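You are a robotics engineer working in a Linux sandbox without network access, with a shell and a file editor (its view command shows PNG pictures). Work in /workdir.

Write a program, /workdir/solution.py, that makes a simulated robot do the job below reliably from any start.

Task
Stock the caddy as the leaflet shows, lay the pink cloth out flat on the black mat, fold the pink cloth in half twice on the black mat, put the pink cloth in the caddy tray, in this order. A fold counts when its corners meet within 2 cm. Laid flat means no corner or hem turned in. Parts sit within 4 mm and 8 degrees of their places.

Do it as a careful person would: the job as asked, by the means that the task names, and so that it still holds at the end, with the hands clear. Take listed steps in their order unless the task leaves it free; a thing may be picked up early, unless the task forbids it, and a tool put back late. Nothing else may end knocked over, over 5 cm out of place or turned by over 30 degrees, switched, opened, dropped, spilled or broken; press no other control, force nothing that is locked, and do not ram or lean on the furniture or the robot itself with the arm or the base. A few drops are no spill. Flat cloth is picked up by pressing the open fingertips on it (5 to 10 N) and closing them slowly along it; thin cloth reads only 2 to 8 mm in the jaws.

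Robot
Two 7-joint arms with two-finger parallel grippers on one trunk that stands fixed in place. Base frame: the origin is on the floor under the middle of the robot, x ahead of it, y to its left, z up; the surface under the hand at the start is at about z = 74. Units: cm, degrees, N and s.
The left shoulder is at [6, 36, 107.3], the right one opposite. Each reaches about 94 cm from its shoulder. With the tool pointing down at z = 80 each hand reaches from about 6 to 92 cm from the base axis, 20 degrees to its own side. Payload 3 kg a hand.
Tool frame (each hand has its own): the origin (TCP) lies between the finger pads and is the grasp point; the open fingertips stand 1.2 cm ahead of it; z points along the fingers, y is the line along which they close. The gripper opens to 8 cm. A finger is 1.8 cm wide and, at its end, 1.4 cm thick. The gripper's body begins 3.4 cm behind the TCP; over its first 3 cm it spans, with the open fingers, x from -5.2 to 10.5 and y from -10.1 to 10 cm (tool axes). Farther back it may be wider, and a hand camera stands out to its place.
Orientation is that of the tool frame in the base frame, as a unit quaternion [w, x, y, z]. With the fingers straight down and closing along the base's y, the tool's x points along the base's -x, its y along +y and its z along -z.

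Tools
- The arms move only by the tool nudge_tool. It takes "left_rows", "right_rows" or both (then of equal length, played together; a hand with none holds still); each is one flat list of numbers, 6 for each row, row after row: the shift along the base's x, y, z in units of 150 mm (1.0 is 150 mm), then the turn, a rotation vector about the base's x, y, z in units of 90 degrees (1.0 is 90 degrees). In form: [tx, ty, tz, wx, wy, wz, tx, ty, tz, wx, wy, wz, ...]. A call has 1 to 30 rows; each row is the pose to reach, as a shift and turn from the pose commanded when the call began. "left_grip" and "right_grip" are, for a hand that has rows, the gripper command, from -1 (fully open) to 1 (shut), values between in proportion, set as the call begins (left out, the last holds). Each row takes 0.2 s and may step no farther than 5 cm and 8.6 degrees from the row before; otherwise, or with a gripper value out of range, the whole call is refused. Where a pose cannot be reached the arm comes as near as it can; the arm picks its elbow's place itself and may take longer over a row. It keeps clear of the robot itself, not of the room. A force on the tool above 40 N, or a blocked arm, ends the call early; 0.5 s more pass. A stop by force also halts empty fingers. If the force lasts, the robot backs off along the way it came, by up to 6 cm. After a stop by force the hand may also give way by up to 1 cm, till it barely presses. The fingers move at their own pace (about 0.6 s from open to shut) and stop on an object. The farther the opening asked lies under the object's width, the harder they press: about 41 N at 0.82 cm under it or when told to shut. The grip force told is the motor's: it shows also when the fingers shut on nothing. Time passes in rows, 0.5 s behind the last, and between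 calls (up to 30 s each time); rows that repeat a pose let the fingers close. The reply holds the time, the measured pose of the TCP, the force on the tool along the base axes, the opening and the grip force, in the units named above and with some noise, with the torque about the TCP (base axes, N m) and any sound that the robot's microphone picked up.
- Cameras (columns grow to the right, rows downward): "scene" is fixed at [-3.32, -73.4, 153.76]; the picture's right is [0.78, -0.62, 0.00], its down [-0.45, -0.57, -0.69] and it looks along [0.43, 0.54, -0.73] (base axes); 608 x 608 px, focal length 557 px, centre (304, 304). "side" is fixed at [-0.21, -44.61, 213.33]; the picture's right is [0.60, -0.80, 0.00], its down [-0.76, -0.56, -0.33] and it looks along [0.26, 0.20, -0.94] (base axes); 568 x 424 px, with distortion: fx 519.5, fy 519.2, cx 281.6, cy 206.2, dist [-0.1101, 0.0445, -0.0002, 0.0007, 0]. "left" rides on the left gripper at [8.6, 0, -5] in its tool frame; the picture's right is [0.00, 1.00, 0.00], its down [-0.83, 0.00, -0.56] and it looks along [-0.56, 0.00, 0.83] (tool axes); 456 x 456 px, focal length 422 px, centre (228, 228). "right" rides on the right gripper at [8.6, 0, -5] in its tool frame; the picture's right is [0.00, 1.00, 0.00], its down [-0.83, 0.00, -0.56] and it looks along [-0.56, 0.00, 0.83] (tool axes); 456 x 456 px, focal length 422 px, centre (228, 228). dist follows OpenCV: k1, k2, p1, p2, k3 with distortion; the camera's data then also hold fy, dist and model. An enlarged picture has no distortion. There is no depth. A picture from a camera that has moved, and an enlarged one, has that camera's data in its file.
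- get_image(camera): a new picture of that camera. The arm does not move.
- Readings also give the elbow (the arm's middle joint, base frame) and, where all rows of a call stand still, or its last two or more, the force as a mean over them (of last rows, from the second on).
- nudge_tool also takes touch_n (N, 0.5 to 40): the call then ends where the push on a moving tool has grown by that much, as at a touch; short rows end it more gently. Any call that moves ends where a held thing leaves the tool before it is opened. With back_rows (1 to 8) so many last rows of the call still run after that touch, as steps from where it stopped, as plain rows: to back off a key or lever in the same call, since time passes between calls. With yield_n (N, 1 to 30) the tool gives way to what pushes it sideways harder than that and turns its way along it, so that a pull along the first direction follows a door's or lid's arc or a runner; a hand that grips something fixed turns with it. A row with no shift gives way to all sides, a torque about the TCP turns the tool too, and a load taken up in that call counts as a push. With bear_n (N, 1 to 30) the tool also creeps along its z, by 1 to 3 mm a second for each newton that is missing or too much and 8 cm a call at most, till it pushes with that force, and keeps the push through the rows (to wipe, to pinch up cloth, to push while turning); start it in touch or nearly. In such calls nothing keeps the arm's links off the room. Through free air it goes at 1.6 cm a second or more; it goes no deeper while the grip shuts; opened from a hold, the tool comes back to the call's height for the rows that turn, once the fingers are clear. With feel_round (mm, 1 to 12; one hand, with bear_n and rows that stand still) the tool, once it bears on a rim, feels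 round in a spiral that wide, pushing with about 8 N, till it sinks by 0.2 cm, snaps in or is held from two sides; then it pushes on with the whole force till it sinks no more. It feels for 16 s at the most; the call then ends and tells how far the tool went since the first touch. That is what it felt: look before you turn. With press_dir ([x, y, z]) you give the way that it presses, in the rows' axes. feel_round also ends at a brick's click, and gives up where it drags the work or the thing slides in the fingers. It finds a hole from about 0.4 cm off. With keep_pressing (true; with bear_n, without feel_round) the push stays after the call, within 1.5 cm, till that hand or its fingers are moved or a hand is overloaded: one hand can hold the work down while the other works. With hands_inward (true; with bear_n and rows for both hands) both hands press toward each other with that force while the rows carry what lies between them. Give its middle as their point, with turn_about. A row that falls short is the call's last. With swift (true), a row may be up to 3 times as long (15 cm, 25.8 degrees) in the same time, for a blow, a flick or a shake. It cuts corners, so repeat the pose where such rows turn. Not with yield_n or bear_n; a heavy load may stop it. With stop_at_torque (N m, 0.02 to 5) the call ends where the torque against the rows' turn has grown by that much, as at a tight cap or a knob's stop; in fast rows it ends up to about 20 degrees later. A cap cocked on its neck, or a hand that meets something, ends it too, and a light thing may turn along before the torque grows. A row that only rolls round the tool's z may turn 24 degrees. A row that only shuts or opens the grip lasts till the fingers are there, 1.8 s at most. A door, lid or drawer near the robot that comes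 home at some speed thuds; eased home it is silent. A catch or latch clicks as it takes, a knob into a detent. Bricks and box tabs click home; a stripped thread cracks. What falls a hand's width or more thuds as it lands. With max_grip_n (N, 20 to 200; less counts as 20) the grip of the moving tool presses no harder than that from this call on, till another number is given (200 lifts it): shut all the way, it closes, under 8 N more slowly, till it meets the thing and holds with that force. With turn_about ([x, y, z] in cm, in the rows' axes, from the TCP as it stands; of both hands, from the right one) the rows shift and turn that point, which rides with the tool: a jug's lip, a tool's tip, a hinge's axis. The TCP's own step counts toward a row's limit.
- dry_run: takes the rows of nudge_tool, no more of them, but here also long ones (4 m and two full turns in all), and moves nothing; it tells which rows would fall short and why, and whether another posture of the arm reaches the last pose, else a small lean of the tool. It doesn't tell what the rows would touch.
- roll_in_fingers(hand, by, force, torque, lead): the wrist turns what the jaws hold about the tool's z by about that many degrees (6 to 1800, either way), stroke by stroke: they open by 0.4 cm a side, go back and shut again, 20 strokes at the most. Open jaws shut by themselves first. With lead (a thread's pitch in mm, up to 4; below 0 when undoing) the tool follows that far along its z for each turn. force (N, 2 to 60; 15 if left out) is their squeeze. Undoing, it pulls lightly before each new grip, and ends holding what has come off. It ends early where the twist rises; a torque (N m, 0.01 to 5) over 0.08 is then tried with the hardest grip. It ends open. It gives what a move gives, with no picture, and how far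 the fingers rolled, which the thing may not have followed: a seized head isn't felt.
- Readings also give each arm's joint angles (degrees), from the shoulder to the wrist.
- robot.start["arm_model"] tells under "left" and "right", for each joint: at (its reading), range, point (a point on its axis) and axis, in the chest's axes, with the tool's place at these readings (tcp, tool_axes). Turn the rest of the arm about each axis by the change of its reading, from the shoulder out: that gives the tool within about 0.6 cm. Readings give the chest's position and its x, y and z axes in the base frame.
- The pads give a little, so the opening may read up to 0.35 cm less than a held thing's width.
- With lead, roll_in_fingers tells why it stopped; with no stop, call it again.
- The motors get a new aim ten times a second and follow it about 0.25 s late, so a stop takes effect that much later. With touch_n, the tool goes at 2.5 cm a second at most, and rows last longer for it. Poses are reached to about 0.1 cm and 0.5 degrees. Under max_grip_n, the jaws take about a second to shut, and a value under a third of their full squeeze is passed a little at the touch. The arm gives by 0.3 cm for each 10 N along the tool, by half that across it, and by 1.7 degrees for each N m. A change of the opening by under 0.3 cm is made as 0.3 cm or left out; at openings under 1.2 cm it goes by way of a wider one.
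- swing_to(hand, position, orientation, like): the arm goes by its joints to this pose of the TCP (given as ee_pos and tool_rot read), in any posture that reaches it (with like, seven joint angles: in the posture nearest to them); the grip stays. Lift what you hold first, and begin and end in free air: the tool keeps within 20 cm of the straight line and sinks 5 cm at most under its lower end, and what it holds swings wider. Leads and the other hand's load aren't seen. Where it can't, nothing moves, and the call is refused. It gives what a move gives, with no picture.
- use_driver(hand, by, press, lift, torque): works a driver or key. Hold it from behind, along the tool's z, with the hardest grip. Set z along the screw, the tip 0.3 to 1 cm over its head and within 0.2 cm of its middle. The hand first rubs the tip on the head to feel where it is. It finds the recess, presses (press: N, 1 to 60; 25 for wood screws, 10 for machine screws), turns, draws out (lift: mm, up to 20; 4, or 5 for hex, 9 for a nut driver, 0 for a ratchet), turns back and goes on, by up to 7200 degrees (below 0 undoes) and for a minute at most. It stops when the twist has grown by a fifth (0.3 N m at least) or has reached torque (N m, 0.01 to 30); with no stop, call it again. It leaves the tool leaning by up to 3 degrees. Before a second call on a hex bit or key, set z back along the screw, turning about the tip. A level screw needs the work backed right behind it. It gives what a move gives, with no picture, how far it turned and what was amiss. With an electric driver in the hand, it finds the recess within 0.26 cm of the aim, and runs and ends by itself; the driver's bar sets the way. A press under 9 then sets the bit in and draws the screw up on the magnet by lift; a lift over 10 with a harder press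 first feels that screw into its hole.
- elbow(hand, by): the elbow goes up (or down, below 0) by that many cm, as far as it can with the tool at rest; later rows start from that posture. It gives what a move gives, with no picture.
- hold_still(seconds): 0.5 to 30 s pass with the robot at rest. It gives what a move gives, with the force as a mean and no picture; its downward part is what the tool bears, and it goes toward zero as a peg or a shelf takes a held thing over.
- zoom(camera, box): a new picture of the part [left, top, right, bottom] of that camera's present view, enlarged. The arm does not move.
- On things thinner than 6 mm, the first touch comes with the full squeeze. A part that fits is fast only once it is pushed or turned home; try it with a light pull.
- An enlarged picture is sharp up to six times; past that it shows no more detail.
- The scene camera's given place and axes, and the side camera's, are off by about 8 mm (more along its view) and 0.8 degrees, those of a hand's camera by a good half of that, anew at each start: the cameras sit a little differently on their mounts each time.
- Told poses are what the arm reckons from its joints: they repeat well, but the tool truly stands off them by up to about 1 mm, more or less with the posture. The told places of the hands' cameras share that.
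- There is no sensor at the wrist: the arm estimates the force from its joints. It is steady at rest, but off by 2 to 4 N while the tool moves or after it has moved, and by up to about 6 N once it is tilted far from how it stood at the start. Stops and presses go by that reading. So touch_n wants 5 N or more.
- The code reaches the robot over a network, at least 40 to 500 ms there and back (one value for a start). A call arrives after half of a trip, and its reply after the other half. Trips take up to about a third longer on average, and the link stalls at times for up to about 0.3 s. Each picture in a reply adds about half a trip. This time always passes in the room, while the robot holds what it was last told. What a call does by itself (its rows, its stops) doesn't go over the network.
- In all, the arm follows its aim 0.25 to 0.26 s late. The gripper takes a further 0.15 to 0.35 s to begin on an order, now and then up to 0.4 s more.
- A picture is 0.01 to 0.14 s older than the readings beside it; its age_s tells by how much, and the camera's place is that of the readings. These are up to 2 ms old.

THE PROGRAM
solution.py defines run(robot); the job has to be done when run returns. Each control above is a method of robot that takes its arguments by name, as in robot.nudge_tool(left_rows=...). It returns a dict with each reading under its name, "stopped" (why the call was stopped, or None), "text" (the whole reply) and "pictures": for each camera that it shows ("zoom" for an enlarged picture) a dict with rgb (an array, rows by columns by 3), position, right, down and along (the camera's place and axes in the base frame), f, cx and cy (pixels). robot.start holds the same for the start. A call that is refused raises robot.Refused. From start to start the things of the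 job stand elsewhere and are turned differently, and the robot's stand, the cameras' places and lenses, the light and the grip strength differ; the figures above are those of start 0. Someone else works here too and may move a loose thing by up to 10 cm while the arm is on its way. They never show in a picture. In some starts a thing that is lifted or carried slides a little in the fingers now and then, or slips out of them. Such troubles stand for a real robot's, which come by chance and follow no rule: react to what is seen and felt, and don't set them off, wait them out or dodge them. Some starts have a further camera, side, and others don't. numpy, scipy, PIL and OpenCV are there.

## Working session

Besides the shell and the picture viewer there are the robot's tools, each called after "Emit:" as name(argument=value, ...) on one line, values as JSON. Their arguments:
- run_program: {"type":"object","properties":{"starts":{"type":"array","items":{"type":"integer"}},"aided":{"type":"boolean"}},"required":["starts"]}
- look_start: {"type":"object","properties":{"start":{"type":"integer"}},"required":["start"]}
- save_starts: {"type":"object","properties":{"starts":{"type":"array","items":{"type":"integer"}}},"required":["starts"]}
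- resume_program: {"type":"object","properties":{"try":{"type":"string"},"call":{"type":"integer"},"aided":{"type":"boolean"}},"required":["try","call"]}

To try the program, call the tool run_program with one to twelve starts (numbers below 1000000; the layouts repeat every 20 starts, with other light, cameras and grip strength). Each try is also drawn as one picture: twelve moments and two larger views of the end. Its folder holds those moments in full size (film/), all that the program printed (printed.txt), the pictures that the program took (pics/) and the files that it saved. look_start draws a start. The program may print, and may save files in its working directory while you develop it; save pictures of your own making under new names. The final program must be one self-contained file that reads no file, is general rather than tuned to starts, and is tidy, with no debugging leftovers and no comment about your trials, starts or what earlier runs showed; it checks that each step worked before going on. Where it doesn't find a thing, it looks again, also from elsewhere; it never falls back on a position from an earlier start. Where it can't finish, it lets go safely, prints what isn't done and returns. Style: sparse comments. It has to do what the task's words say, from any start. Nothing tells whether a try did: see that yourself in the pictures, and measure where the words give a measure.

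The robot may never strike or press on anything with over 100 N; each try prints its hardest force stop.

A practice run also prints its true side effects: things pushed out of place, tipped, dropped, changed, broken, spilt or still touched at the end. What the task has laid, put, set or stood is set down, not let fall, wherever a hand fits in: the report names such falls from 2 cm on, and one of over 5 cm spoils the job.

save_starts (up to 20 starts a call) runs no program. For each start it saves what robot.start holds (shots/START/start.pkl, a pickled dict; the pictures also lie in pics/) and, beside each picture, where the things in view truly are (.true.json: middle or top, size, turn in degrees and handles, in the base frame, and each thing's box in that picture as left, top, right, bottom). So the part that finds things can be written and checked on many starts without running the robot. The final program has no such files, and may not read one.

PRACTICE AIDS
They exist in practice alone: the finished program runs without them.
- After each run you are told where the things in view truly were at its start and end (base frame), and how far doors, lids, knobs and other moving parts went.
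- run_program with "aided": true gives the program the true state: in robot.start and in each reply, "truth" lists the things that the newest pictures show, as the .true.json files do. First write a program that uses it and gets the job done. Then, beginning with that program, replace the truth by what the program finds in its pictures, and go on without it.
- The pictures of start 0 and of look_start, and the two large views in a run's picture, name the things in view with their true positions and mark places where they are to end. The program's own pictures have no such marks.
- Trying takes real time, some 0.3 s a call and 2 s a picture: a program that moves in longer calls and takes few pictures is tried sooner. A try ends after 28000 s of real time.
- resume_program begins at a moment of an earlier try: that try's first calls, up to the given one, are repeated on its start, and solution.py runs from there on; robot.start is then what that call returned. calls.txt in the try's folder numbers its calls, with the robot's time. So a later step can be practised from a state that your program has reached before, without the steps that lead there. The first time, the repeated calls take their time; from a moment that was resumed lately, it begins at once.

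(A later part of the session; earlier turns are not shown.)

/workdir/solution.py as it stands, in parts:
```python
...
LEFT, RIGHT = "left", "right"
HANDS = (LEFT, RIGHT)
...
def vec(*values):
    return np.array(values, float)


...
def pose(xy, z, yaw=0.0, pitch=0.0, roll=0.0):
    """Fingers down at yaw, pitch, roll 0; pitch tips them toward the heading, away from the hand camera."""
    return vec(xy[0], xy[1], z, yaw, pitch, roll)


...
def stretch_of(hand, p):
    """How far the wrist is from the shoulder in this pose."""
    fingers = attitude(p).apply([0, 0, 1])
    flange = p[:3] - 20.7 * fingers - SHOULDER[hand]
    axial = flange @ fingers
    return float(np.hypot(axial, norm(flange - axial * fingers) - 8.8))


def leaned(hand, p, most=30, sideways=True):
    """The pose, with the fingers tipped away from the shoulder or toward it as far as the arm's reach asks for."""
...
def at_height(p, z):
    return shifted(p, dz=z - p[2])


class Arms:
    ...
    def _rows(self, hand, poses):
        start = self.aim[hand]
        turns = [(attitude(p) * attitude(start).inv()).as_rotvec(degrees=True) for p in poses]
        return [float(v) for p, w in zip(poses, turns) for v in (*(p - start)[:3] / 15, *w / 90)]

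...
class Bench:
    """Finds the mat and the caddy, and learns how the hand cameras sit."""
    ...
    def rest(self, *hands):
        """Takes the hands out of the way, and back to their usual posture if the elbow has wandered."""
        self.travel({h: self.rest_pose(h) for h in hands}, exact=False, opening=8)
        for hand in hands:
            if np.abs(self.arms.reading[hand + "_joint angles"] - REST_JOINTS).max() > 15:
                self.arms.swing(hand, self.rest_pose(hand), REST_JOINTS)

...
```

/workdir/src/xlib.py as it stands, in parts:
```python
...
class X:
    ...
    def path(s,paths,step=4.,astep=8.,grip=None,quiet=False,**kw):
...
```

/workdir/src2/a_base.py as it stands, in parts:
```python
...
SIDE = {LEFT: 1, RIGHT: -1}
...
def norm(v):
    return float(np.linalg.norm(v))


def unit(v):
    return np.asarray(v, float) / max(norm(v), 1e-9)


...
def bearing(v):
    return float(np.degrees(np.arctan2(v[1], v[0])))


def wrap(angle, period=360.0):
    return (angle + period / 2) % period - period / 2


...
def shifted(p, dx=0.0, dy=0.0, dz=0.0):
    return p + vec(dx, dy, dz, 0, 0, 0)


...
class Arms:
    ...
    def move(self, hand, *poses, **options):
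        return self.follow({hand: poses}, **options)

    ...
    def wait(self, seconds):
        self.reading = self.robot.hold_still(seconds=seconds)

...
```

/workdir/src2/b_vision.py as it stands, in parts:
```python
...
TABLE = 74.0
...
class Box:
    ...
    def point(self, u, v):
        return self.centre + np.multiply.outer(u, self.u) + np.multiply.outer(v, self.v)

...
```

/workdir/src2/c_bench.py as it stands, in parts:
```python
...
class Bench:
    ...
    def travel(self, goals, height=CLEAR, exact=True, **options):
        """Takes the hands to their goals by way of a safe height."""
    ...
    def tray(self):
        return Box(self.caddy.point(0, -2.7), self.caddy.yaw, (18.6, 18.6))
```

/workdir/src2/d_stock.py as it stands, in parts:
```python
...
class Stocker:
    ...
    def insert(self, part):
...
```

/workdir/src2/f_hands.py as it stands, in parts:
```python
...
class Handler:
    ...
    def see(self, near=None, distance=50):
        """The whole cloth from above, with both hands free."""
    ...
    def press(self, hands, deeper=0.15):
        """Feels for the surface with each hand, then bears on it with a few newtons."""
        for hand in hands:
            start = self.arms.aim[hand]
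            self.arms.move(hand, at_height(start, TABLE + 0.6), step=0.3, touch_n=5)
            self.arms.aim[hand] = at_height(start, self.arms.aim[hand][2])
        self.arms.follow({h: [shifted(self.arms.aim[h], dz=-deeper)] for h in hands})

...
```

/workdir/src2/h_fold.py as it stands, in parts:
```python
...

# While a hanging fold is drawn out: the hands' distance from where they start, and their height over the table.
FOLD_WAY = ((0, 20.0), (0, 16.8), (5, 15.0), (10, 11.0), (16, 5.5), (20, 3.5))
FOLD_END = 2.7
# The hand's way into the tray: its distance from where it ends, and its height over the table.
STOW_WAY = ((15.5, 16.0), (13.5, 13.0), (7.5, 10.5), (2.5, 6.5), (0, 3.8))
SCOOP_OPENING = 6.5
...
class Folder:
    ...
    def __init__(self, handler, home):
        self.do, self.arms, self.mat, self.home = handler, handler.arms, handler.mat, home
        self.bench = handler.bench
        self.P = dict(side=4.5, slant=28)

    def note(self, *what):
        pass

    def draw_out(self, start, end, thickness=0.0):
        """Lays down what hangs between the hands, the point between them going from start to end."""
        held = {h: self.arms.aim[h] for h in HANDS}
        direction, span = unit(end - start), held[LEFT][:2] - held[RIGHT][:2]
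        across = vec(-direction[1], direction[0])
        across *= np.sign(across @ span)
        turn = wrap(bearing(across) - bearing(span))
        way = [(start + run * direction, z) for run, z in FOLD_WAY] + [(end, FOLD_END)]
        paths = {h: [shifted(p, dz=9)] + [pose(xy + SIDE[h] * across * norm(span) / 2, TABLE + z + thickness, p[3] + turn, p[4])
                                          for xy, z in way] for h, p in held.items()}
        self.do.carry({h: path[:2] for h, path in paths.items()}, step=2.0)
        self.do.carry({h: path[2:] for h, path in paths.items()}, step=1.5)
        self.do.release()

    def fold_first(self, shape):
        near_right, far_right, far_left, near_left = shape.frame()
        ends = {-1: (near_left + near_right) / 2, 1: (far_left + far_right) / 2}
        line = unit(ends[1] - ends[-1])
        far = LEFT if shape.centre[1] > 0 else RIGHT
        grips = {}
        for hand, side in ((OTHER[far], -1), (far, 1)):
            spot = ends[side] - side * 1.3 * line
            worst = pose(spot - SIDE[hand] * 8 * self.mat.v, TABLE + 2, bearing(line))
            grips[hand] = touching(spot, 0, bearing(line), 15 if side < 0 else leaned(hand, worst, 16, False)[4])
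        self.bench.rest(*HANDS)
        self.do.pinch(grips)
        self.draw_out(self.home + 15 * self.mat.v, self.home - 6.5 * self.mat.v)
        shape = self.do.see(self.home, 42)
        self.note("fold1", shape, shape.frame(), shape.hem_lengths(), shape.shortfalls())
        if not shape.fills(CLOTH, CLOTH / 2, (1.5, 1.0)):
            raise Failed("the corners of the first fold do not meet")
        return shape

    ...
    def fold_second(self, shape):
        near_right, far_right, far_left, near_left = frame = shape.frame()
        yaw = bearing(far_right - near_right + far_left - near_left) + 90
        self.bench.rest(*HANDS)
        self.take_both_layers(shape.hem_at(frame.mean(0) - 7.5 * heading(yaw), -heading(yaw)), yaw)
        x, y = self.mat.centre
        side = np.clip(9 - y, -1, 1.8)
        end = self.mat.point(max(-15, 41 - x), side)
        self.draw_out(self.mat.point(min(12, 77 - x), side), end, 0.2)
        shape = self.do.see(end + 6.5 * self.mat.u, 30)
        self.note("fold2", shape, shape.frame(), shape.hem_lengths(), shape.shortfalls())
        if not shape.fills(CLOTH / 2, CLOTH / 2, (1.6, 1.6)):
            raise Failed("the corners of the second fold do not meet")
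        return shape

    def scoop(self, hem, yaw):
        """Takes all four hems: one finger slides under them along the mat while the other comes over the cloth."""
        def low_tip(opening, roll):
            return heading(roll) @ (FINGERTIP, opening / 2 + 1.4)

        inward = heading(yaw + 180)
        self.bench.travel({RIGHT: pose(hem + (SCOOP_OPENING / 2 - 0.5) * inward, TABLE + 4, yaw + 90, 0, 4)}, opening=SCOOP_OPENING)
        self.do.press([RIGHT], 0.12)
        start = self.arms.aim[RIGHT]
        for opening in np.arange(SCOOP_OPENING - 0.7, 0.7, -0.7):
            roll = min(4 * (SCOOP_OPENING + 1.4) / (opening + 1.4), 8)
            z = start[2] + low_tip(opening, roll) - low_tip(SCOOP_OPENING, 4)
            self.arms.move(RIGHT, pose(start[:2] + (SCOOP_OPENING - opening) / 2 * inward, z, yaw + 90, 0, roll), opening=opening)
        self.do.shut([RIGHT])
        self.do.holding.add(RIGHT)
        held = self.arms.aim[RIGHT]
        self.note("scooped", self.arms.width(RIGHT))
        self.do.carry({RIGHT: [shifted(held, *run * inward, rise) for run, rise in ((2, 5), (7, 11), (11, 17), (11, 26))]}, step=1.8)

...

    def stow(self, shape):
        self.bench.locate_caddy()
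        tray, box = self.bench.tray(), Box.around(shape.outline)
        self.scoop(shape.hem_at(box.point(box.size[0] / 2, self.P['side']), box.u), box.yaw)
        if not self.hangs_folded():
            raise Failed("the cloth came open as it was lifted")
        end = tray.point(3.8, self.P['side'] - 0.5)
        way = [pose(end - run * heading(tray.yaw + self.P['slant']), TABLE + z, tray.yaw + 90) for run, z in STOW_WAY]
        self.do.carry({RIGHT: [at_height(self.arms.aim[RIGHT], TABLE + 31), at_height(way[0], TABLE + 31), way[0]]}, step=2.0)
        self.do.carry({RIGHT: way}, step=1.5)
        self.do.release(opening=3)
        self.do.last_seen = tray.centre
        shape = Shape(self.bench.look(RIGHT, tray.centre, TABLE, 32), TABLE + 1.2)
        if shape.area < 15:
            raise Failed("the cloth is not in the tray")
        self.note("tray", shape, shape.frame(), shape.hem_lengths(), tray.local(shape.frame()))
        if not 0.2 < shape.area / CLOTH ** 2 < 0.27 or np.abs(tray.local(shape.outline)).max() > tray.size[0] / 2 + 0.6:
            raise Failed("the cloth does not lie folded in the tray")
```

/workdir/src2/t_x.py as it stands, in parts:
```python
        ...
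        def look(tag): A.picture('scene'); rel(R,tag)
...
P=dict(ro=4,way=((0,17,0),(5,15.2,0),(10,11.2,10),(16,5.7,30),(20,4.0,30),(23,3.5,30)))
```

```bash
cd /workdir && cat src2/b_vision.py; cat v/seq.py; cat v/brief.py
```

```text
# ---------------------------------------------------------------- pictures

TABLE = 74.0
MAT_TOP = TABLE + 0.3
DECK = TABLE + 3.3


class View:
    """A picture of a hand camera. mount is the camera's shift and turn from its told place, in its own axes."""

    def __init__(self, picture, mount, opening=8.0):
        self.rgb = np.asarray(picture["rgb"], np.float32)[..., :3]
        self.smooth = cv2.GaussianBlur(self.rgb, (0, 0), 0.8)
        self.hsv = cv2.cvtColor(self.smooth, cv2.COLOR_RGB2HSV)
        self.f = picture["f"]
        self.centre = vec(picture["cx"], picture["cy"]) - 0.5
        self.told_place = vec(*picture["position"])
        self.told_axes = np.array([picture["right"], picture["down"], picture["along"]], float).T
        self.remount(mount)
        rows, cols = np.indices(self.rgb.shape[:2])
        across, down = np.abs(cols - self.centre[0]) / self.f, (rows - self.centre[1]) / self.f
        self.clear = (down < 0.27) | (across < (opening / 2 - 0.4) / 11)

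    def remount(self, mount):
        self.place = self.told_place + self.told_axes @ mount[:3]
        self.axes = self.told_axes @ Rotation.from_rotvec(mount[3:], degrees=True).as_matrix()

    def project(self, xy, z):
        xy = np.asarray(xy, float)
        points = np.concatenate([xy, np.broadcast_to(z, xy.shape[:-1])[..., None]], -1)
        local = (points - self.place) @ self.axes
        return self.centre + self.f * local[..., :2] / np.maximum(local[..., 2:], 1e-3)

    def ground(self, pixels, z):
        flat = (np.asarray(pixels, float) - self.centre) / self.f
        rays = np.concatenate([flat, np.ones_like(flat[..., :1])], -1) @ self.axes.T
        return self.place[:2] + rays[..., :2] * ((z - self.place[2]) / np.minimum(rays[..., 2], -1e-3))[..., None]

    def sample(self, image, xy, z):
        """The image's values at points of the level z (xy: rows by columns by 2); 0 outside the picture."""
        return cv2.remap(image.astype(np.float32), self.project(xy, z).astype(np.float32), None, cv2.INTER_LINEAR)

    def sees(self, xy, z):
        return self.sample(self.clear, xy, z) > 0.99

    def hue_mask(self, low, high, saturation):
        hue, sat, value = cv2.split(self.hsv)
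        return ((hue - low) % 360 <= (high - low) % 360) & (sat > saturation) & (value > 20) & self.clear

    def table_mask(self):
        return self.hue_mask(72, 190, 0.1)

    def dark_mask(self):
        rgb, table = self.smooth, self.table_mask()
        level = np.median(rgb[table][:, 1]) if table.sum() > 500 else 140.0
        spread = rgb.max(2) - rgb.min(2)
        return (rgb[..., 1] < 0.68 * level) & (spread < 0.24 * rgb.max(2) + 2) & self.clear


class Plan:
    """A grid over a part of a level plane; rows run along x and columns along y."""

    def __init__(self, centre, half, cell):
        self.cell = cell
        self.origin = np.asarray(centre, float) - half
        steps = np.arange(int(2 * half / cell) + 1) * cell
        self.xy = self.origin + np.stack(np.meshgrid(steps, steps, indexing="ij"), -1)

    def outlines(self, mask):
        """The outlines of the mask's pieces, largest first, counter-clockwise."""
        found, _ = cv2.findContours(mask.astype(np.uint8), cv2.RETR_EXTERNAL, cv2.CHAIN_APPROX_NONE)
        found = [self.origin + c[:, 0, ::-1] * self.cell for c in sorted(found, key=cv2.contourArea, reverse=True)]
        return [c if signed_area(c) > 0 else c[::-1] for c in found if len(c) > 8]

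    def disc(self, radius):
        n = 2 * int(round(radius / self.cell)) + 1
        return cv2.getStructuringElement(cv2.MORPH_ELLIPSE, (n, n))

    def opened(self, mask, radius):
        return cv2.morphologyEx(mask.astype(np.uint8), cv2.MORPH_OPEN, self.disc(radius)) > 0

    def closed(self, mask, radius):
        return cv2.morphologyEx(mask.astype(np.uint8), cv2.MORPH_CLOSE, self.disc(radius)) > 0

    def at(self, image, xy):
        index = np.clip(np.round((np.asarray(xy) - self.origin) / self.cell).astype(int), 0, len(image) - 1)
        return image[index[..., 0], index[..., 1]]


def signed_area(outline):
    return float(cross(outline, np.roll(outline, -1, 0)).sum() / 2)


class Box:
    """A rectangle on the table. Its u axis is the one nearest to the base's x."""

    def __init__(self, centre, yaw, size):
        quarter = round(yaw / 90)
        self.centre = np.asarray(centre, float)
        self.yaw = yaw - 90 * quarter
        self.size = np.asarray(size, float)[::-1 if quarter % 2 else 1]
        self.u, self.v = heading(self.yaw), heading(self.yaw + 90)

    @classmethod
    def around(cls, points):
        centre, size, yaw = cv2.minAreaRect(np.asarray(points, np.float32))
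        return cls(centre, yaw, size)

    def point(self, u, v):
        return self.centre + np.multiply.outer(u, self.u) + np.multiply.outer(v, self.v)

    def local(self, xy):
        return (np.asarray(xy) - self.centre) @ np.array([self.u, self.v]).T

    def sides(self):
        """The outward normal, distance from the middle and half length of each side."""
        a, b = self.size / 2
        return [(self.u, a, b), (self.v, b, a), (-self.u, a, b), (-self.v, b, a)]


def find_mat(views):
    """The box round the largest dark patch that the table surrounds, and whether all of it was in view."""
    plan = Plan((60, 0), 75, 0.4)
    dark = sum(v.sample(v.dark_mask(), plan.xy, MAT_TOP) for v in views)
    table = sum(v.sample(v.table_mask(), plan.xy, MAT_TOP) for v in views)
    seen = sum(v.sees(plan.xy, MAT_TOP).astype(int) for v in views)
    best, best_score = (None, False), 0
    for outline in plan.outlines(plan.opened(plan.closed(dark > 0.45 * np.maximum(seen, 1), 0.4), 2.0))[:6]:
        box = Box.around(outline)
        rims = [box.centre + n * (d + 1.8) + np.outer(np.linspace(-h, h, 20), (-n[1], n[0])) for n, d, h in box.sides()]
        framed = [np.mean(plan.at(table, rim) > 0.5) for rim in rims]
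        score = signed_area(outline) * np.mean(framed) ** 2
        if box.size.max() < 48 and score > max(best_score, 30):
            best, best_score = (box, min(framed) > 0.3 and box.size.min() > 0.9 * box.size.max()), score
    return best


def mat_edge_pixels(view, mat, window):
    """For each side of the mat, the pixels at which its edge shows against the table."""
    across = np.arange(-window - 0.6, window + 0.6, 0.04)
    dark, table = view.dark_mask(), view.table_mask()
    found = []
    for normal, distance, half in mat.sides():
        along = np.arange(-half + 2, half - 2, 0.8)
        xy = mat.centre + np.outer(along, (-normal[1], normal[0]))[:, None] + np.outer(distance + across, normal)
        green = view.sample(view.rgb[..., 1], xy, MAT_TOP)
        inside, outside = view.sample(dark, xy, MAT_TOP), view.sample(table, xy, MAT_TOP)
        slope = ndimage.gaussian_filter1d(green, 2.5, axis=1, order=1)
        fit = (np.roll(inside, 12, 1) > 0.9) & (np.roll(outside, -12, 1) > 0.9)
        slope = np.where(fit, slope, 0)[:, 14:-14]
        peak = slope.argmax(1)
        good = slope.max(1) > 1.5
        found.append(view.project(xy[np.arange(len(xy)), peak + 14][good], MAT_TOP))
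    return found


def calibrate(views, mat, mounts):
    """Fits the hand cameras' mounts and the mat's place so that all views agree on the mat's edges."""
    def unpack(x):
        return Box(x[12:14], x[14], x[15:17]), {LEFT: x[:6], RIGHT: x[6:12]}

    def residuals(x):
        box, trial = unpack(x)
        errors = [x[:12] / 0.45]
        for (hand, view), sides in zip(views, edges):
            view.remount(trial[hand])
            for (normal, distance, _), pixels in zip(box.sides(), sides):
                flank_shows = (view.place[:2] - box.centre) @ normal > distance
                xy = view.ground(pixels, TABLE if flank_shows else MAT_TOP)
                errors.append(((xy - box.centre) @ normal - distance) / 0.15)
        return np.concatenate(errors)

    x = np.concatenate([mounts[LEFT], mounts[RIGHT], mat.centre, [mat.yaw], mat.size])
    for window in (2.2, 0.6):
        mat, mounts = unpack(x)
        for hand, view in views:
            view.remount(mounts[hand])
        edges = [mat_edge_pixels(view, mat, window) for _, view in views]
        x = optimize.least_squares(residuals, x, loss="soft_l1", f_scale=1.0).x
    errors = np.abs(residuals(x)[12:]) * 0.15
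    return (*unpack(x), float(np.median(errors)) if len(errors) > 150 else np.inf)


def find_caddy(view):
    """The box round the caddy and whether all of it is in view."""
    plan = Plan(view.ground(view.centre, DECK), 45, 0.2)
    orange = view.sample(view.hue_mask(8, 42, 0.5), plan.xy, DECK) > 0.5
    inner = cv2.erode(view.sees(plan.xy, DECK).astype(np.uint8), plan.disc(0.6))
    for outline in plan.outlines(plan.opened(plan.closed(orange, 0.6), 1.6))[:1]:
        if signed_area(outline) > 60:
            return Box.around(outline), plan.at(inner, outline).mean() > 0.97
    return None, False


def find_hole(view, near, radius, search):
    """The middle of the hole of this radius in the caddy's deck within search of near, or None."""
    plan = Plan(near, search + radius + 1, 0.08)
    light = np.log(view.sample(view.smooth[..., :2].sum(2), plan.xy, DECK) + 20)
    deck = view.sample(view.hue_mask(8, 46, 0.4), plan.xy, DECK)
    spokes = np.array([heading(a) for a in np.arange(0, 360, 10)])
    score = np.zeros_like(light)
    for spoke in spokes:
        inner, outer = (tuple(-np.round(spoke * (radius + d) / plan.cell).astype(int)) for d in (-0.16, 0.16))
        step = np.roll(light, outer, (0, 1)) - np.roll(light, inner, (0, 1))
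        score += np.clip(step / 0.25, -1, 1) * np.roll(deck, outer, (0, 1)) / len(spokes)
    score[np.linalg.norm(plan.xy - near, axis=2) > search] = 0
    if score.max() < 0.65:
        return None
    centre = plan.xy.reshape(-1, 2)[score.argmax()]
    xy = centre + spokes[:, None] * (radius + np.arange(-0.45, 0.45, 0.02))[:, None]
    slope = ndimage.gaussian_filter1d(view.sample(view.rgb[..., :2].sum(2), xy, DECK), 2.5, axis=1, order=1)[:, 8:-8]
    rim = xy[np.arange(len(xy)), slope.argmax(1) + 8]
    fit = optimize.least_squares(lambda c: np.linalg.norm(rim - c[:2], axis=1) - c[2], [*centre, radius],
                                 loss="cauchy", f_scale=0.03).x
    return fit[:2] if abs(fit[2] - radius) < 0.12 else None


# cap: heights and radii of the coloured top; grip: the TCP's height over the part's foot; hole: its hole's radius
Part = namedtuple("Part", "name hue saturation cap diameter height grip hole")
PARTS = (
    Part("spray bottle", (200, 242), 0.3, ((10.1, 0.72), (11.5, 0.72)), 3.8, 11.5, 8.4, 2.0),
    Part("glue stick", (246, 305), 0.2, ((5.8, 1.35), (9.2, 1.35)), 2.7, 9.2, 8.5, 1.45),
    Part("oil dropper", (33, 66), 0.42, ((5.2, 0.95), (6.2, 0.95), (8.8, 0.3)), 1.9, 8.8, 6.1, 1.05),
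    Part("tube of needles", (345, 15), 0.42, ((3.4, 0.7), (8.6, 0.75)), 1.5, 8.6, 7.0, 0.8),
)


def part_mask(view, part):
    low, high = part.hue
    orange = view.hue_mask(12, 40, 0.6)
    if 30 < low < 60 and orange.sum() > 4000:
        low = max(low, np.median(view.hsv[orange][:, 0]) + 8)
    return view.hue_mask(low, high, part.saturation)


def find_part(view, part, foot=TABLE):
    """Places where the part may stand, best first, each with how well a patch of its colour matches its cap."""
    level = foot + np.mean([z for z, _ in part.cap])
    scale = view.f / norm(view.place - vec(*view.ground(view.centre, level), level))
    gap = cv2.getStructuringElement(cv2.MORPH_ELLIPSE, (2 * int(0.2 * scale) + 1,) * 2)
    mask = cv2.morphologyEx(part_mask(view, part).astype(np.uint8), cv2.MORPH_CLOSE, gap)
    mask = cv2.morphologyEx(mask, cv2.MORPH_OPEN, gap)
    _, labels, stats, centroids = cv2.connectedComponentsWithStats(mask)
    ring = np.array([heading(a) for a in range(0, 360, 15)])
    places = []
    for k in np.argsort(-stats[1:, cv2.CC_STAT_AREA])[:8] + 1:
        area = stats[k, cv2.CC_STAT_AREA]
        target = xy = view.ground(centroids[k], level)
        if area < 20 or norm(xy - view.place[:2]) > 70:
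            continue
        for _ in range(3):
            cap = np.concatenate([view.project(xy + r * ring, foot + z) for z, r in part.cap])
            hull = cv2.convexHull(cap.astype(np.float32))
            m = cv2.moments(hull)
            xy = xy + target - view.ground(vec(m["m10"], m["m01"]) / m["m00"], level)
        model = cv2.fillConvexPoly(np.zeros_like(mask), np.round(hull * 16).astype(np.int32), 1, shift=4) > 0
        common = (model & (labels == k)).sum()
        places.append((xy, common / (max(model.sum(), m["m00"]) + area - common)))
    return sorted((p for p in places if p[1] > 0.12), key=lambda p: -p[1])
import sys,glob,re
for d in sorted(glob.glob(f'/workdir/runs/{sys.argv[1]}*'),key=lambda d:int(d.split('start')[-1])):
    o=[]
    for l in open(d+'/log.txt'):
        m=re.match(r'\[\d+\] \d+ (\w+) (.*?) ?\|.*\]\], ([\d.]+), [\d.]+, \[.*, (.*)\]\)',l)
        if l.startswith('FAILED'): o.append('F!('+l[7:40].strip()+')')
        if not m: continue
        t,a,op,sp=m.groups()
        if t=='kite': o.append('k'+a.split()[-1][:2])
        elif t in('diagonal','edge'): o.append(t[0]+a[:2])
        elif t in('toward','away','drawn','brushed'): o.append(t[:2].upper()+op[1:] if op!='1.0' else t[:2].upper()+'1')
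        elif t=='FAILED': o.append('F('+a[:28]+')')
        elif t in('fold1','fold2','tray'): o.append(t+('' if t=='fold1' else ':'+sp))
    print(d.split('start')[-1],' '.join(o))
import sys,glob,re
for d in sorted(glob.glob(f'/workdir/runs/{sys.argv[1]}*'),key=lambda d:int(d.split('start')[-1])):
    print('==',d.split('/')[-1])
    for l in open(d+'/log.txt'):
        l=l.rstrip()
        if not re.search(sys.argv[2] if len(sys.argv)>2 else 'VAR|fold1|fold2|level|scooped|hang|tray|FAILED|DONE|!',l) or l.startswith('STATE'): continue
        a,_,b=l.partition(' | ')
        a=re.sub(r'\[\[.*?\]\]','',a)
        b=re.sub(r'\(\[\[.*?\]\], ','',b)
        print(re.sub(' +',' ',a)[:170],'|',b)
```

```bash
cd /workdir; ls runs | tail -5
```

```text
091_start6
092_start7
093_start0
094_start2
095_start9
```

View /workdir/start0/pics/000_scene.png

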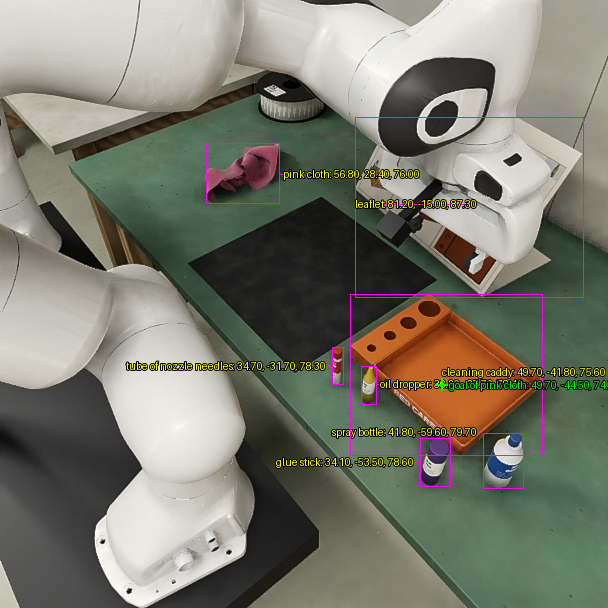

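```bash
cd /workdir && cat > src2/t_air.py <<'E'
import re
def run(robot):
    B=Bench(robot); A=B.arms; B.rest(*HANDS); first=True
    def test(**paths):
        nonlocal first
        try: o=robot.dry_run(**{h+'_rows':A._rows(h,p) for h,p in paths.items()}); t=o['text']
        except Exception as ex: return str(ex)[:60]
        if first or ('every row' not in t and first is False): print({k:v for k,v in o.items()}); first=False if first else None
        return 'ok' if 'every row' in t else ';'.join(h[0]+r.replace(' ','') for h,r in re.findall(r'(left|right) hand would fall short: row ([\d, ]+)',t)) or t[:50]
    for (x,y) in ((53,-23),(53,-13),(48,-8),(58,-13),(48,2),(53,-3),(53,7),(58,-8),(63,-8),(68,12),(53,17)):
       res=[]; s=min(12,77-x); side=np.clip(9-y,-1,1.8); g=12.6
       for roll,run in ((30,27),(30,23),(30,20),(20,23),(20,20),(10,20),(0,19)):
        way=[(0,17,0),(5,15.2,0),(10,11.2,roll/3),(16,5.7,roll),(min(20,run-1),4,roll),(run,3.5,roll)]
        R=[pose((x-1.8,y-9),91,90,12),pose((x-1.8,y-9),80,90,12),pose((x-1.8,y-9),89,90,12)]+[leaned(RIGHT,pose((x+s-r,y+side-g/2),74+z,90,12,-o)) for r,z,o in way]
        L=[pose((x-1.8,y+16),91,-90,14),pose((x-1.8,y-9+g),80,-90,14),pose((x-1.8,y-9+g),89,-90,14)]+[leaned(LEFT,pose((x+s-r,y+side+g/2),74+z,-90,14,o)) for r,z,o in way]
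        res.append(test(left=L,right=R))
       print(x,y,res)
    for (x,y) in ((68,12),(63,7),(53,17),(58,7)):
       side=np.clip(9-y,-1,1.8); e=max(-15,41-x); res=[]
       for pitch in (0,4,8):
         p=pose((x+e+14-2.7,y+side+4.5),75.5,90,pitch,4); res.append((round(stretch_of(RIGHT,p),1),test(right=[at_height(p,91),p,p+vec(2,0,0,0,0,4)])))
       print('scoop',x,y,res)
E
cat src2/[a-s]_*.py src2/t_air.py > solution.py
```

```text
(no output)
```

Emit:
run_program(starts=[7], aided=true)

```text
start 7: the program ran to its end; ended at 32 s after 90 calls; force stops 0; side effects: none; picture: runs/096_start7/film.png
truly, at the start (base frame, cm): spray bottle middle [34.4, -26.8, 79.7], turned -9.0 degrees; glue stick middle [31.8, -38.9, 78.6], turned 83.0 degrees; oil dropper middle [36.5, -38.6, 78.4], turned -107.0 degrees; tube of nozzle needles middle [32.3, -21.9, 78.3], turned -80.0 degrees; pink cloth middle [48.8, 38.3, 75.7], its own corners [[38.3, 36.5, 74.1], [47.2, 38.8, 74.1], [59.4, 48.2, 74.6], [45.0, 32.3, 74.2]], 21% lying open; black mat top [48.2, 2.0, 74.3], turned -90.0 degrees; caddy tray top [49.7, -34.5, 74.7], turned -90.0 degrees; cleaning caddy middle [49.7, -31.8, 75.6], turned -90.0 degrees
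truly, at the end (base frame, cm): spray bottle middle [34.4, -26.8, 79.7], turned -9.0 degrees; glue stick middle [31.8, -38.9, 78.6], turned 83.0 degrees; oil dropper middle [36.5, -38.6, 78.4], turned -107.0 degrees; tube of nozzle needles middle [32.3, -21.9, 78.3], turned -80.0 degrees; pink cloth middle [48.8, 38.3, 75.7], its own corners [[38.3, 36.5, 74.1], [47.2, 38.8, 74.1], [59.4, 48.2, 74.6], [45.0, 32.3, 74.2]], 21% lying open; black mat top [48.2, 2.0, 74.3], turned -90.0 degrees; caddy tray top [49.7, -34.5, 74.7], turned -90.0 degrees; cleaning caddy middle [49.7, -31.8, 75.6], turned -90.0 degrees
[25.0, 19.6, 3.3], 'yaw': -90.0, 'tilt': 0, 'foot_top_z': [74.0, 77.3]}], 'pictures': {}}
53 -23 ['ok', 'ok', 'ok', 'ok', 'ok', 'ok', 'ok']
53 -13 ['ok', 'ok', 'ok', 'ok', 'ok', 'ok', 'ok']
48 -8 ['ok', 'ok', 'ok', 'ok', 'ok', 'ok', 'ok']
58 -13 ['ok', 'ok', 'ok', 'ok', 'ok', 'ok', 'ok']
48 2 ['ok', 'ok', 'ok', 'ok', 'ok', 'ok', 'ok']
53 -3 ['ok', 'ok', 'ok', 'ok', 'ok', 'ok', 'ok']
53 7 ['ok', 'ok', 'ok', 'ok', 'ok', 'ok', 'ok']
58 -8 ['ok', 'ok', 'ok', 'ok', 'ok', 'ok', 'ok']
63 -8 ['ok', 'ok', 'ok', 'ok', 'ok', 'ok', 'ok']
68 12 ['ok', 'ok', 'ok', 'ok', 'ok', 'ok', 'ok']
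53 17 ['ok', 'ok', 'ok', 'ok', 'ok', 'ok', 'ok']
{'stopped': None, 'text': 'right hand would fall short: row 3 (row 3: the arm is stretched; short by 1.2 cm and 2.0 degrees; no clear posture reaches the last pose from here; it does with the tool turned by [0.0, -30.0, 0.0] degrees about the base axes)', 'right hand would fall short': 'row 3 (row 3: the arm is stretched; short by 1.2 cm and 2.0 degrees; no clear posture reaches the last pose from here; it does with the tool turned by [0.0, -30.0, 0.0] degrees about the base axes)', 'truth': [{'name': 'spray bottle', 'centre': [34.4, -26.8, 79.7], 'size': [3.8, 3.8, 11.5], 'yaw': -9.0, 'tilt': 0, 'foot_top_z': [74.0, 85.5]}, {'name': 'glue stick', 'centre': [31.8, -38.9, 78.6], 'size': [2.7, 2.7, 9.2], 'yaw': 83.0, 'tilt': 0, 'foot_top_z': [74.0, 83.2]}, {'name': 'oil dropper', 'centre': [36.5, -38.6, 78.4], 'size': [1.9, 1.9, 8.8], 'yaw': -107.0, 'tilt': 0, 'foot_top_z': [74.0, 82.8]}, {'name': 'tube of nozzle needles', 'centre': [32.3, -21.9, 78.3], 'size': [1.5, 1.5, 8.6], 'yaw': -80.0, 'tilt': 0, 'foot_top_z': [74.0, 82.6]}, {'name': 'pink cloth', 'centre': [48.8, 38.3, 75.7], 'corners': [[59.4, 48.2, 74.6], [37.0, 37.4, 76.3], [45.0, 32.3, 74.2], [60.4, 39.6, 75.4]], 'top_z': 80.0, 'own_corners': [[38.3, 36.5, 74.1], [47.2, 38.8, 74.1], [59.4, 48.2, 74.6], [45.0, 32.3, 74.2]], 'lies_open': 0.21}, {'name': 'black mat', 'top': [48.2, 2.0, 74.3], 'size': [36.0, 36.0], 'yaw': -90.0}, {'name': 'caddy tray', 'top': [49.7, -34.5, 74.7], 'size': [18.6, 18.6], 'yaw': -90.0}, {'name': 'cleaning caddy', 'centre': [49.7, -31.8, 75.6], 'size': [25.0, 19.6, 3.3], 'yaw': -90.0, 'tilt': 0, 'foot_top_z': [74.0, 77.3]}], 'pictures': {}}
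scoop 68 12 [(70.9, 'r3'), (70.0, 'r3'), (69.2, 'ok')]
scoop 63 7 [(65.8, 'ok'), (64.9, 'ok'), (64.1, 'ok')]
scoop 53 17 [(66.1, 'ok'), (65.1, 'ok'), (64.1, 'ok')]
scoop 58 7 [(62.2, 'ok'), (61.3, 'ok'), (60.4, 'ok')]
```

```bash
cd /workdir && python3 - <<'E'
p='src2/h_fold.py'; s=open(p).read()
s=s.replace('''# While a hanging fold is drawn out: the hands' distance from where they start, and their height over the table.
FOLD_WAY = ((0, 20.0), (0, 16.8), (5, 15.0), (10, 11.0), (16, 5.5), (20, 3.5))
FOLD_END = 2.7
''','''# While a hanging fold is drawn out: the hands' distance from where they start, their height over the table,
# and how far the fingers point back. That lessens the bend in which the layers would slide on each other.
FIRST_FOLD_WAY = ((0, 20.0, 0), (0, 16.8, 0), (5, 15.0, 0), (10, 11.0, 0), (16, 5.5, 0), (20, 3.5, 0), (21.5, 2.7, 0))
SECOND_FOLD_WAY = ((0, 20.2, 0), (0, 17.0, 0), (5, 15.2, 0), (10, 11.2, 10), (16, 5.7, 30), (19, 4.2, 30), (22, 3.5, 30))
''')
s=s.replace('''    def draw_out(self, start, end, thickness=0.0):
        """Lays down what hangs between the hands, the point between them going from start to end."""
        held = {h: self.arms.aim[h] for h in HANDS}
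        direction, span = unit(end - start), held[LEFT][:2] - held[RIGHT][:2]
        across = vec(-direction[1], direction[0])
        across *= np.sign(across @ span)
        turn = wrap(bearing(across) - bearing(span))
        way = [(start + run * direction, z) for run, z in FOLD_WAY] + [(end, FOLD_END)]
        paths = {h: [shifted(p, dz=9)] + [pose(xy + SIDE[h] * across * norm(span) / 2, TABLE + z + thickness, p[3] + turn, p[4])
                                          for xy, z in way] for h, p in held.items()}
''','''    def draw_out(self, start, direction, way):
        """Lays down what hangs between the hands; the point between them follows the way from start."""
        held = {h: self.arms.aim[h] for h in HANDS}
        span, across = held[LEFT][:2] - held[RIGHT][:2], vec(-direction[1], direction[0])
        across *= np.sign(across @ span)
        turn = wrap(bearing(across) - bearing(span))
        paths = {h: [shifted(p, dz=9)] + [pose(start + run * direction + SIDE[h] * across * norm(span) / 2, TABLE + z,
                                               p[3] + turn, p[4], SIDE[h] * roll) for run, z, roll in way]
                 for h, p in held.items()}
''')
s=s.replace('''self.draw_out(self.home + 15 * self.mat.v, self.home - 6.5 * self.mat.v)''','''self.draw_out(self.home + 15 * self.mat.v, -self.mat.v, FIRST_FOLD_WAY)''')
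s=s.replace('''        side = np.clip(9 - y, -1, 1.8)
        end = self.mat.point(max(-15, 41 - x), side)
        self.draw_out(self.mat.point(min(12, 77 - x), side), end, 0.2)
        shape = self.do.see(end + 6.5 * self.mat.u, 30)
''','''        start = self.mat.point(min(12, 75.5 - x), np.clip(9 - y, -1, 1.8))
        self.draw_out(start, -self.mat.u, SECOND_FOLD_WAY)
        shape = self.do.see(start - 15 * self.mat.u, 30)
''')
s=s.replace('''        self.bench.travel({RIGHT: pose(hem + (SCOOP_OPENING / 2 - 0.5) * inward, TABLE + 4, yaw + 90, 0, 4)}, opening=SCOOP_OPENING)
''','''        pitch = leaned(RIGHT, pose(hem, TABLE + 1.5, yaw + 90, 0, 8), most=14, sideways=False)[4]
        self.bench.travel({RIGHT: pose(hem + (SCOOP_OPENING / 2 - 0.5) * inward, TABLE + 4, yaw + 90, pitch, 4)},
                          opening=SCOOP_OPENING)
''')
s=s.replace("z, yaw + 90, 0, roll), opening=opening)","z, yaw + 90, pitch, roll), opening=opening)")
s=s.replace('''        end = tray.point(3.8, self.P['side'] - 0.5)
''','''        end = tray.point(3.0, self.P['side'] - 0.5)
''')
s=s.replace('''        self.do.last_seen = tray.centre
''','''        self.do.last_seen = tray.centre
        self.note("laid", self.bench.look(RIGHT, tray.centre, TABLE, 32))
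        for across in (4.5, 0):
            self.pat(pose(tray.point(3.5, across), TABLE + 6, tray.yaw + 90))
''')
s=s.replace('''    def stow(self, shape):
''','''    def pat(self, above):
        """Presses down the pleat that the fingers have left."""
        self.bench.travel({RIGHT: above}, height=above[2] + 2, opening=0)
        self.do.press([RIGHT], 0.11)
        self.arms.wait(0.5)
        self.arms.move(RIGHT, above)

    def stow(self, shape):
''')
s=s.replace("dict(side=4.5, slant=28)","dict(side=4.5, slant=24)")
open(p,'w').write(s)
p='src2/f_hands.py'; s=open(p).read()
open(p,'w').write(s)
E
grep -n "leaned(RIGHT, pose(hem" src2/h_fold.py; python3 - <<'E'
import sys; sys.path.insert(0,'/workdir')
exec(open('/workdir/src2/a_base.py').read())
for x,y in ((68,12),(63,7),(53,17)):
    s=min(12,75.5-x); side=np.clip(9-y,-1,1.8)
    p=pose((x+s-22+14,y+side+4.5),75.5,90,0,8); print(x,y,p,stretch_of(RIGHT,p),leaned(RIGHT,p,14,False))
    p=pose((x+s,y+side-6.3),91,90,12,0); print('   ',stretch_of(RIGHT,p),leaned(RIGHT,p))
E
```

```text
108:        pitch = leaned(RIGHT, pose(hem, TABLE + 1.5, yaw + 90, 0, 8), most=14, sideways=False)[4]
68 12 [67.5 15.5 75.5 90.   0.   8. ] 74.41934759338787 [67.5 15.5 75.5 90.  14.   8. ]
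    69.7636869450085 [75.5         4.7        91.         90.         13.01067415 -1.72584407]
63 7 [67.  13.3 75.5 90.   0.   8. ] 72.68387080886609 [67.  13.3 75.5 90.  14.   8. ]
    68.31890791509502 [75.   2.5 91.  90.  12.   0. ]
53 17 [57.  20.5 75.5 90.   0.   8. ] 70.09762613811442 [57.  20.5 75.5 90.   4.   8. ]
    63.40361132162406 [65.   9.7 91.  90.  12.   0. ]
```

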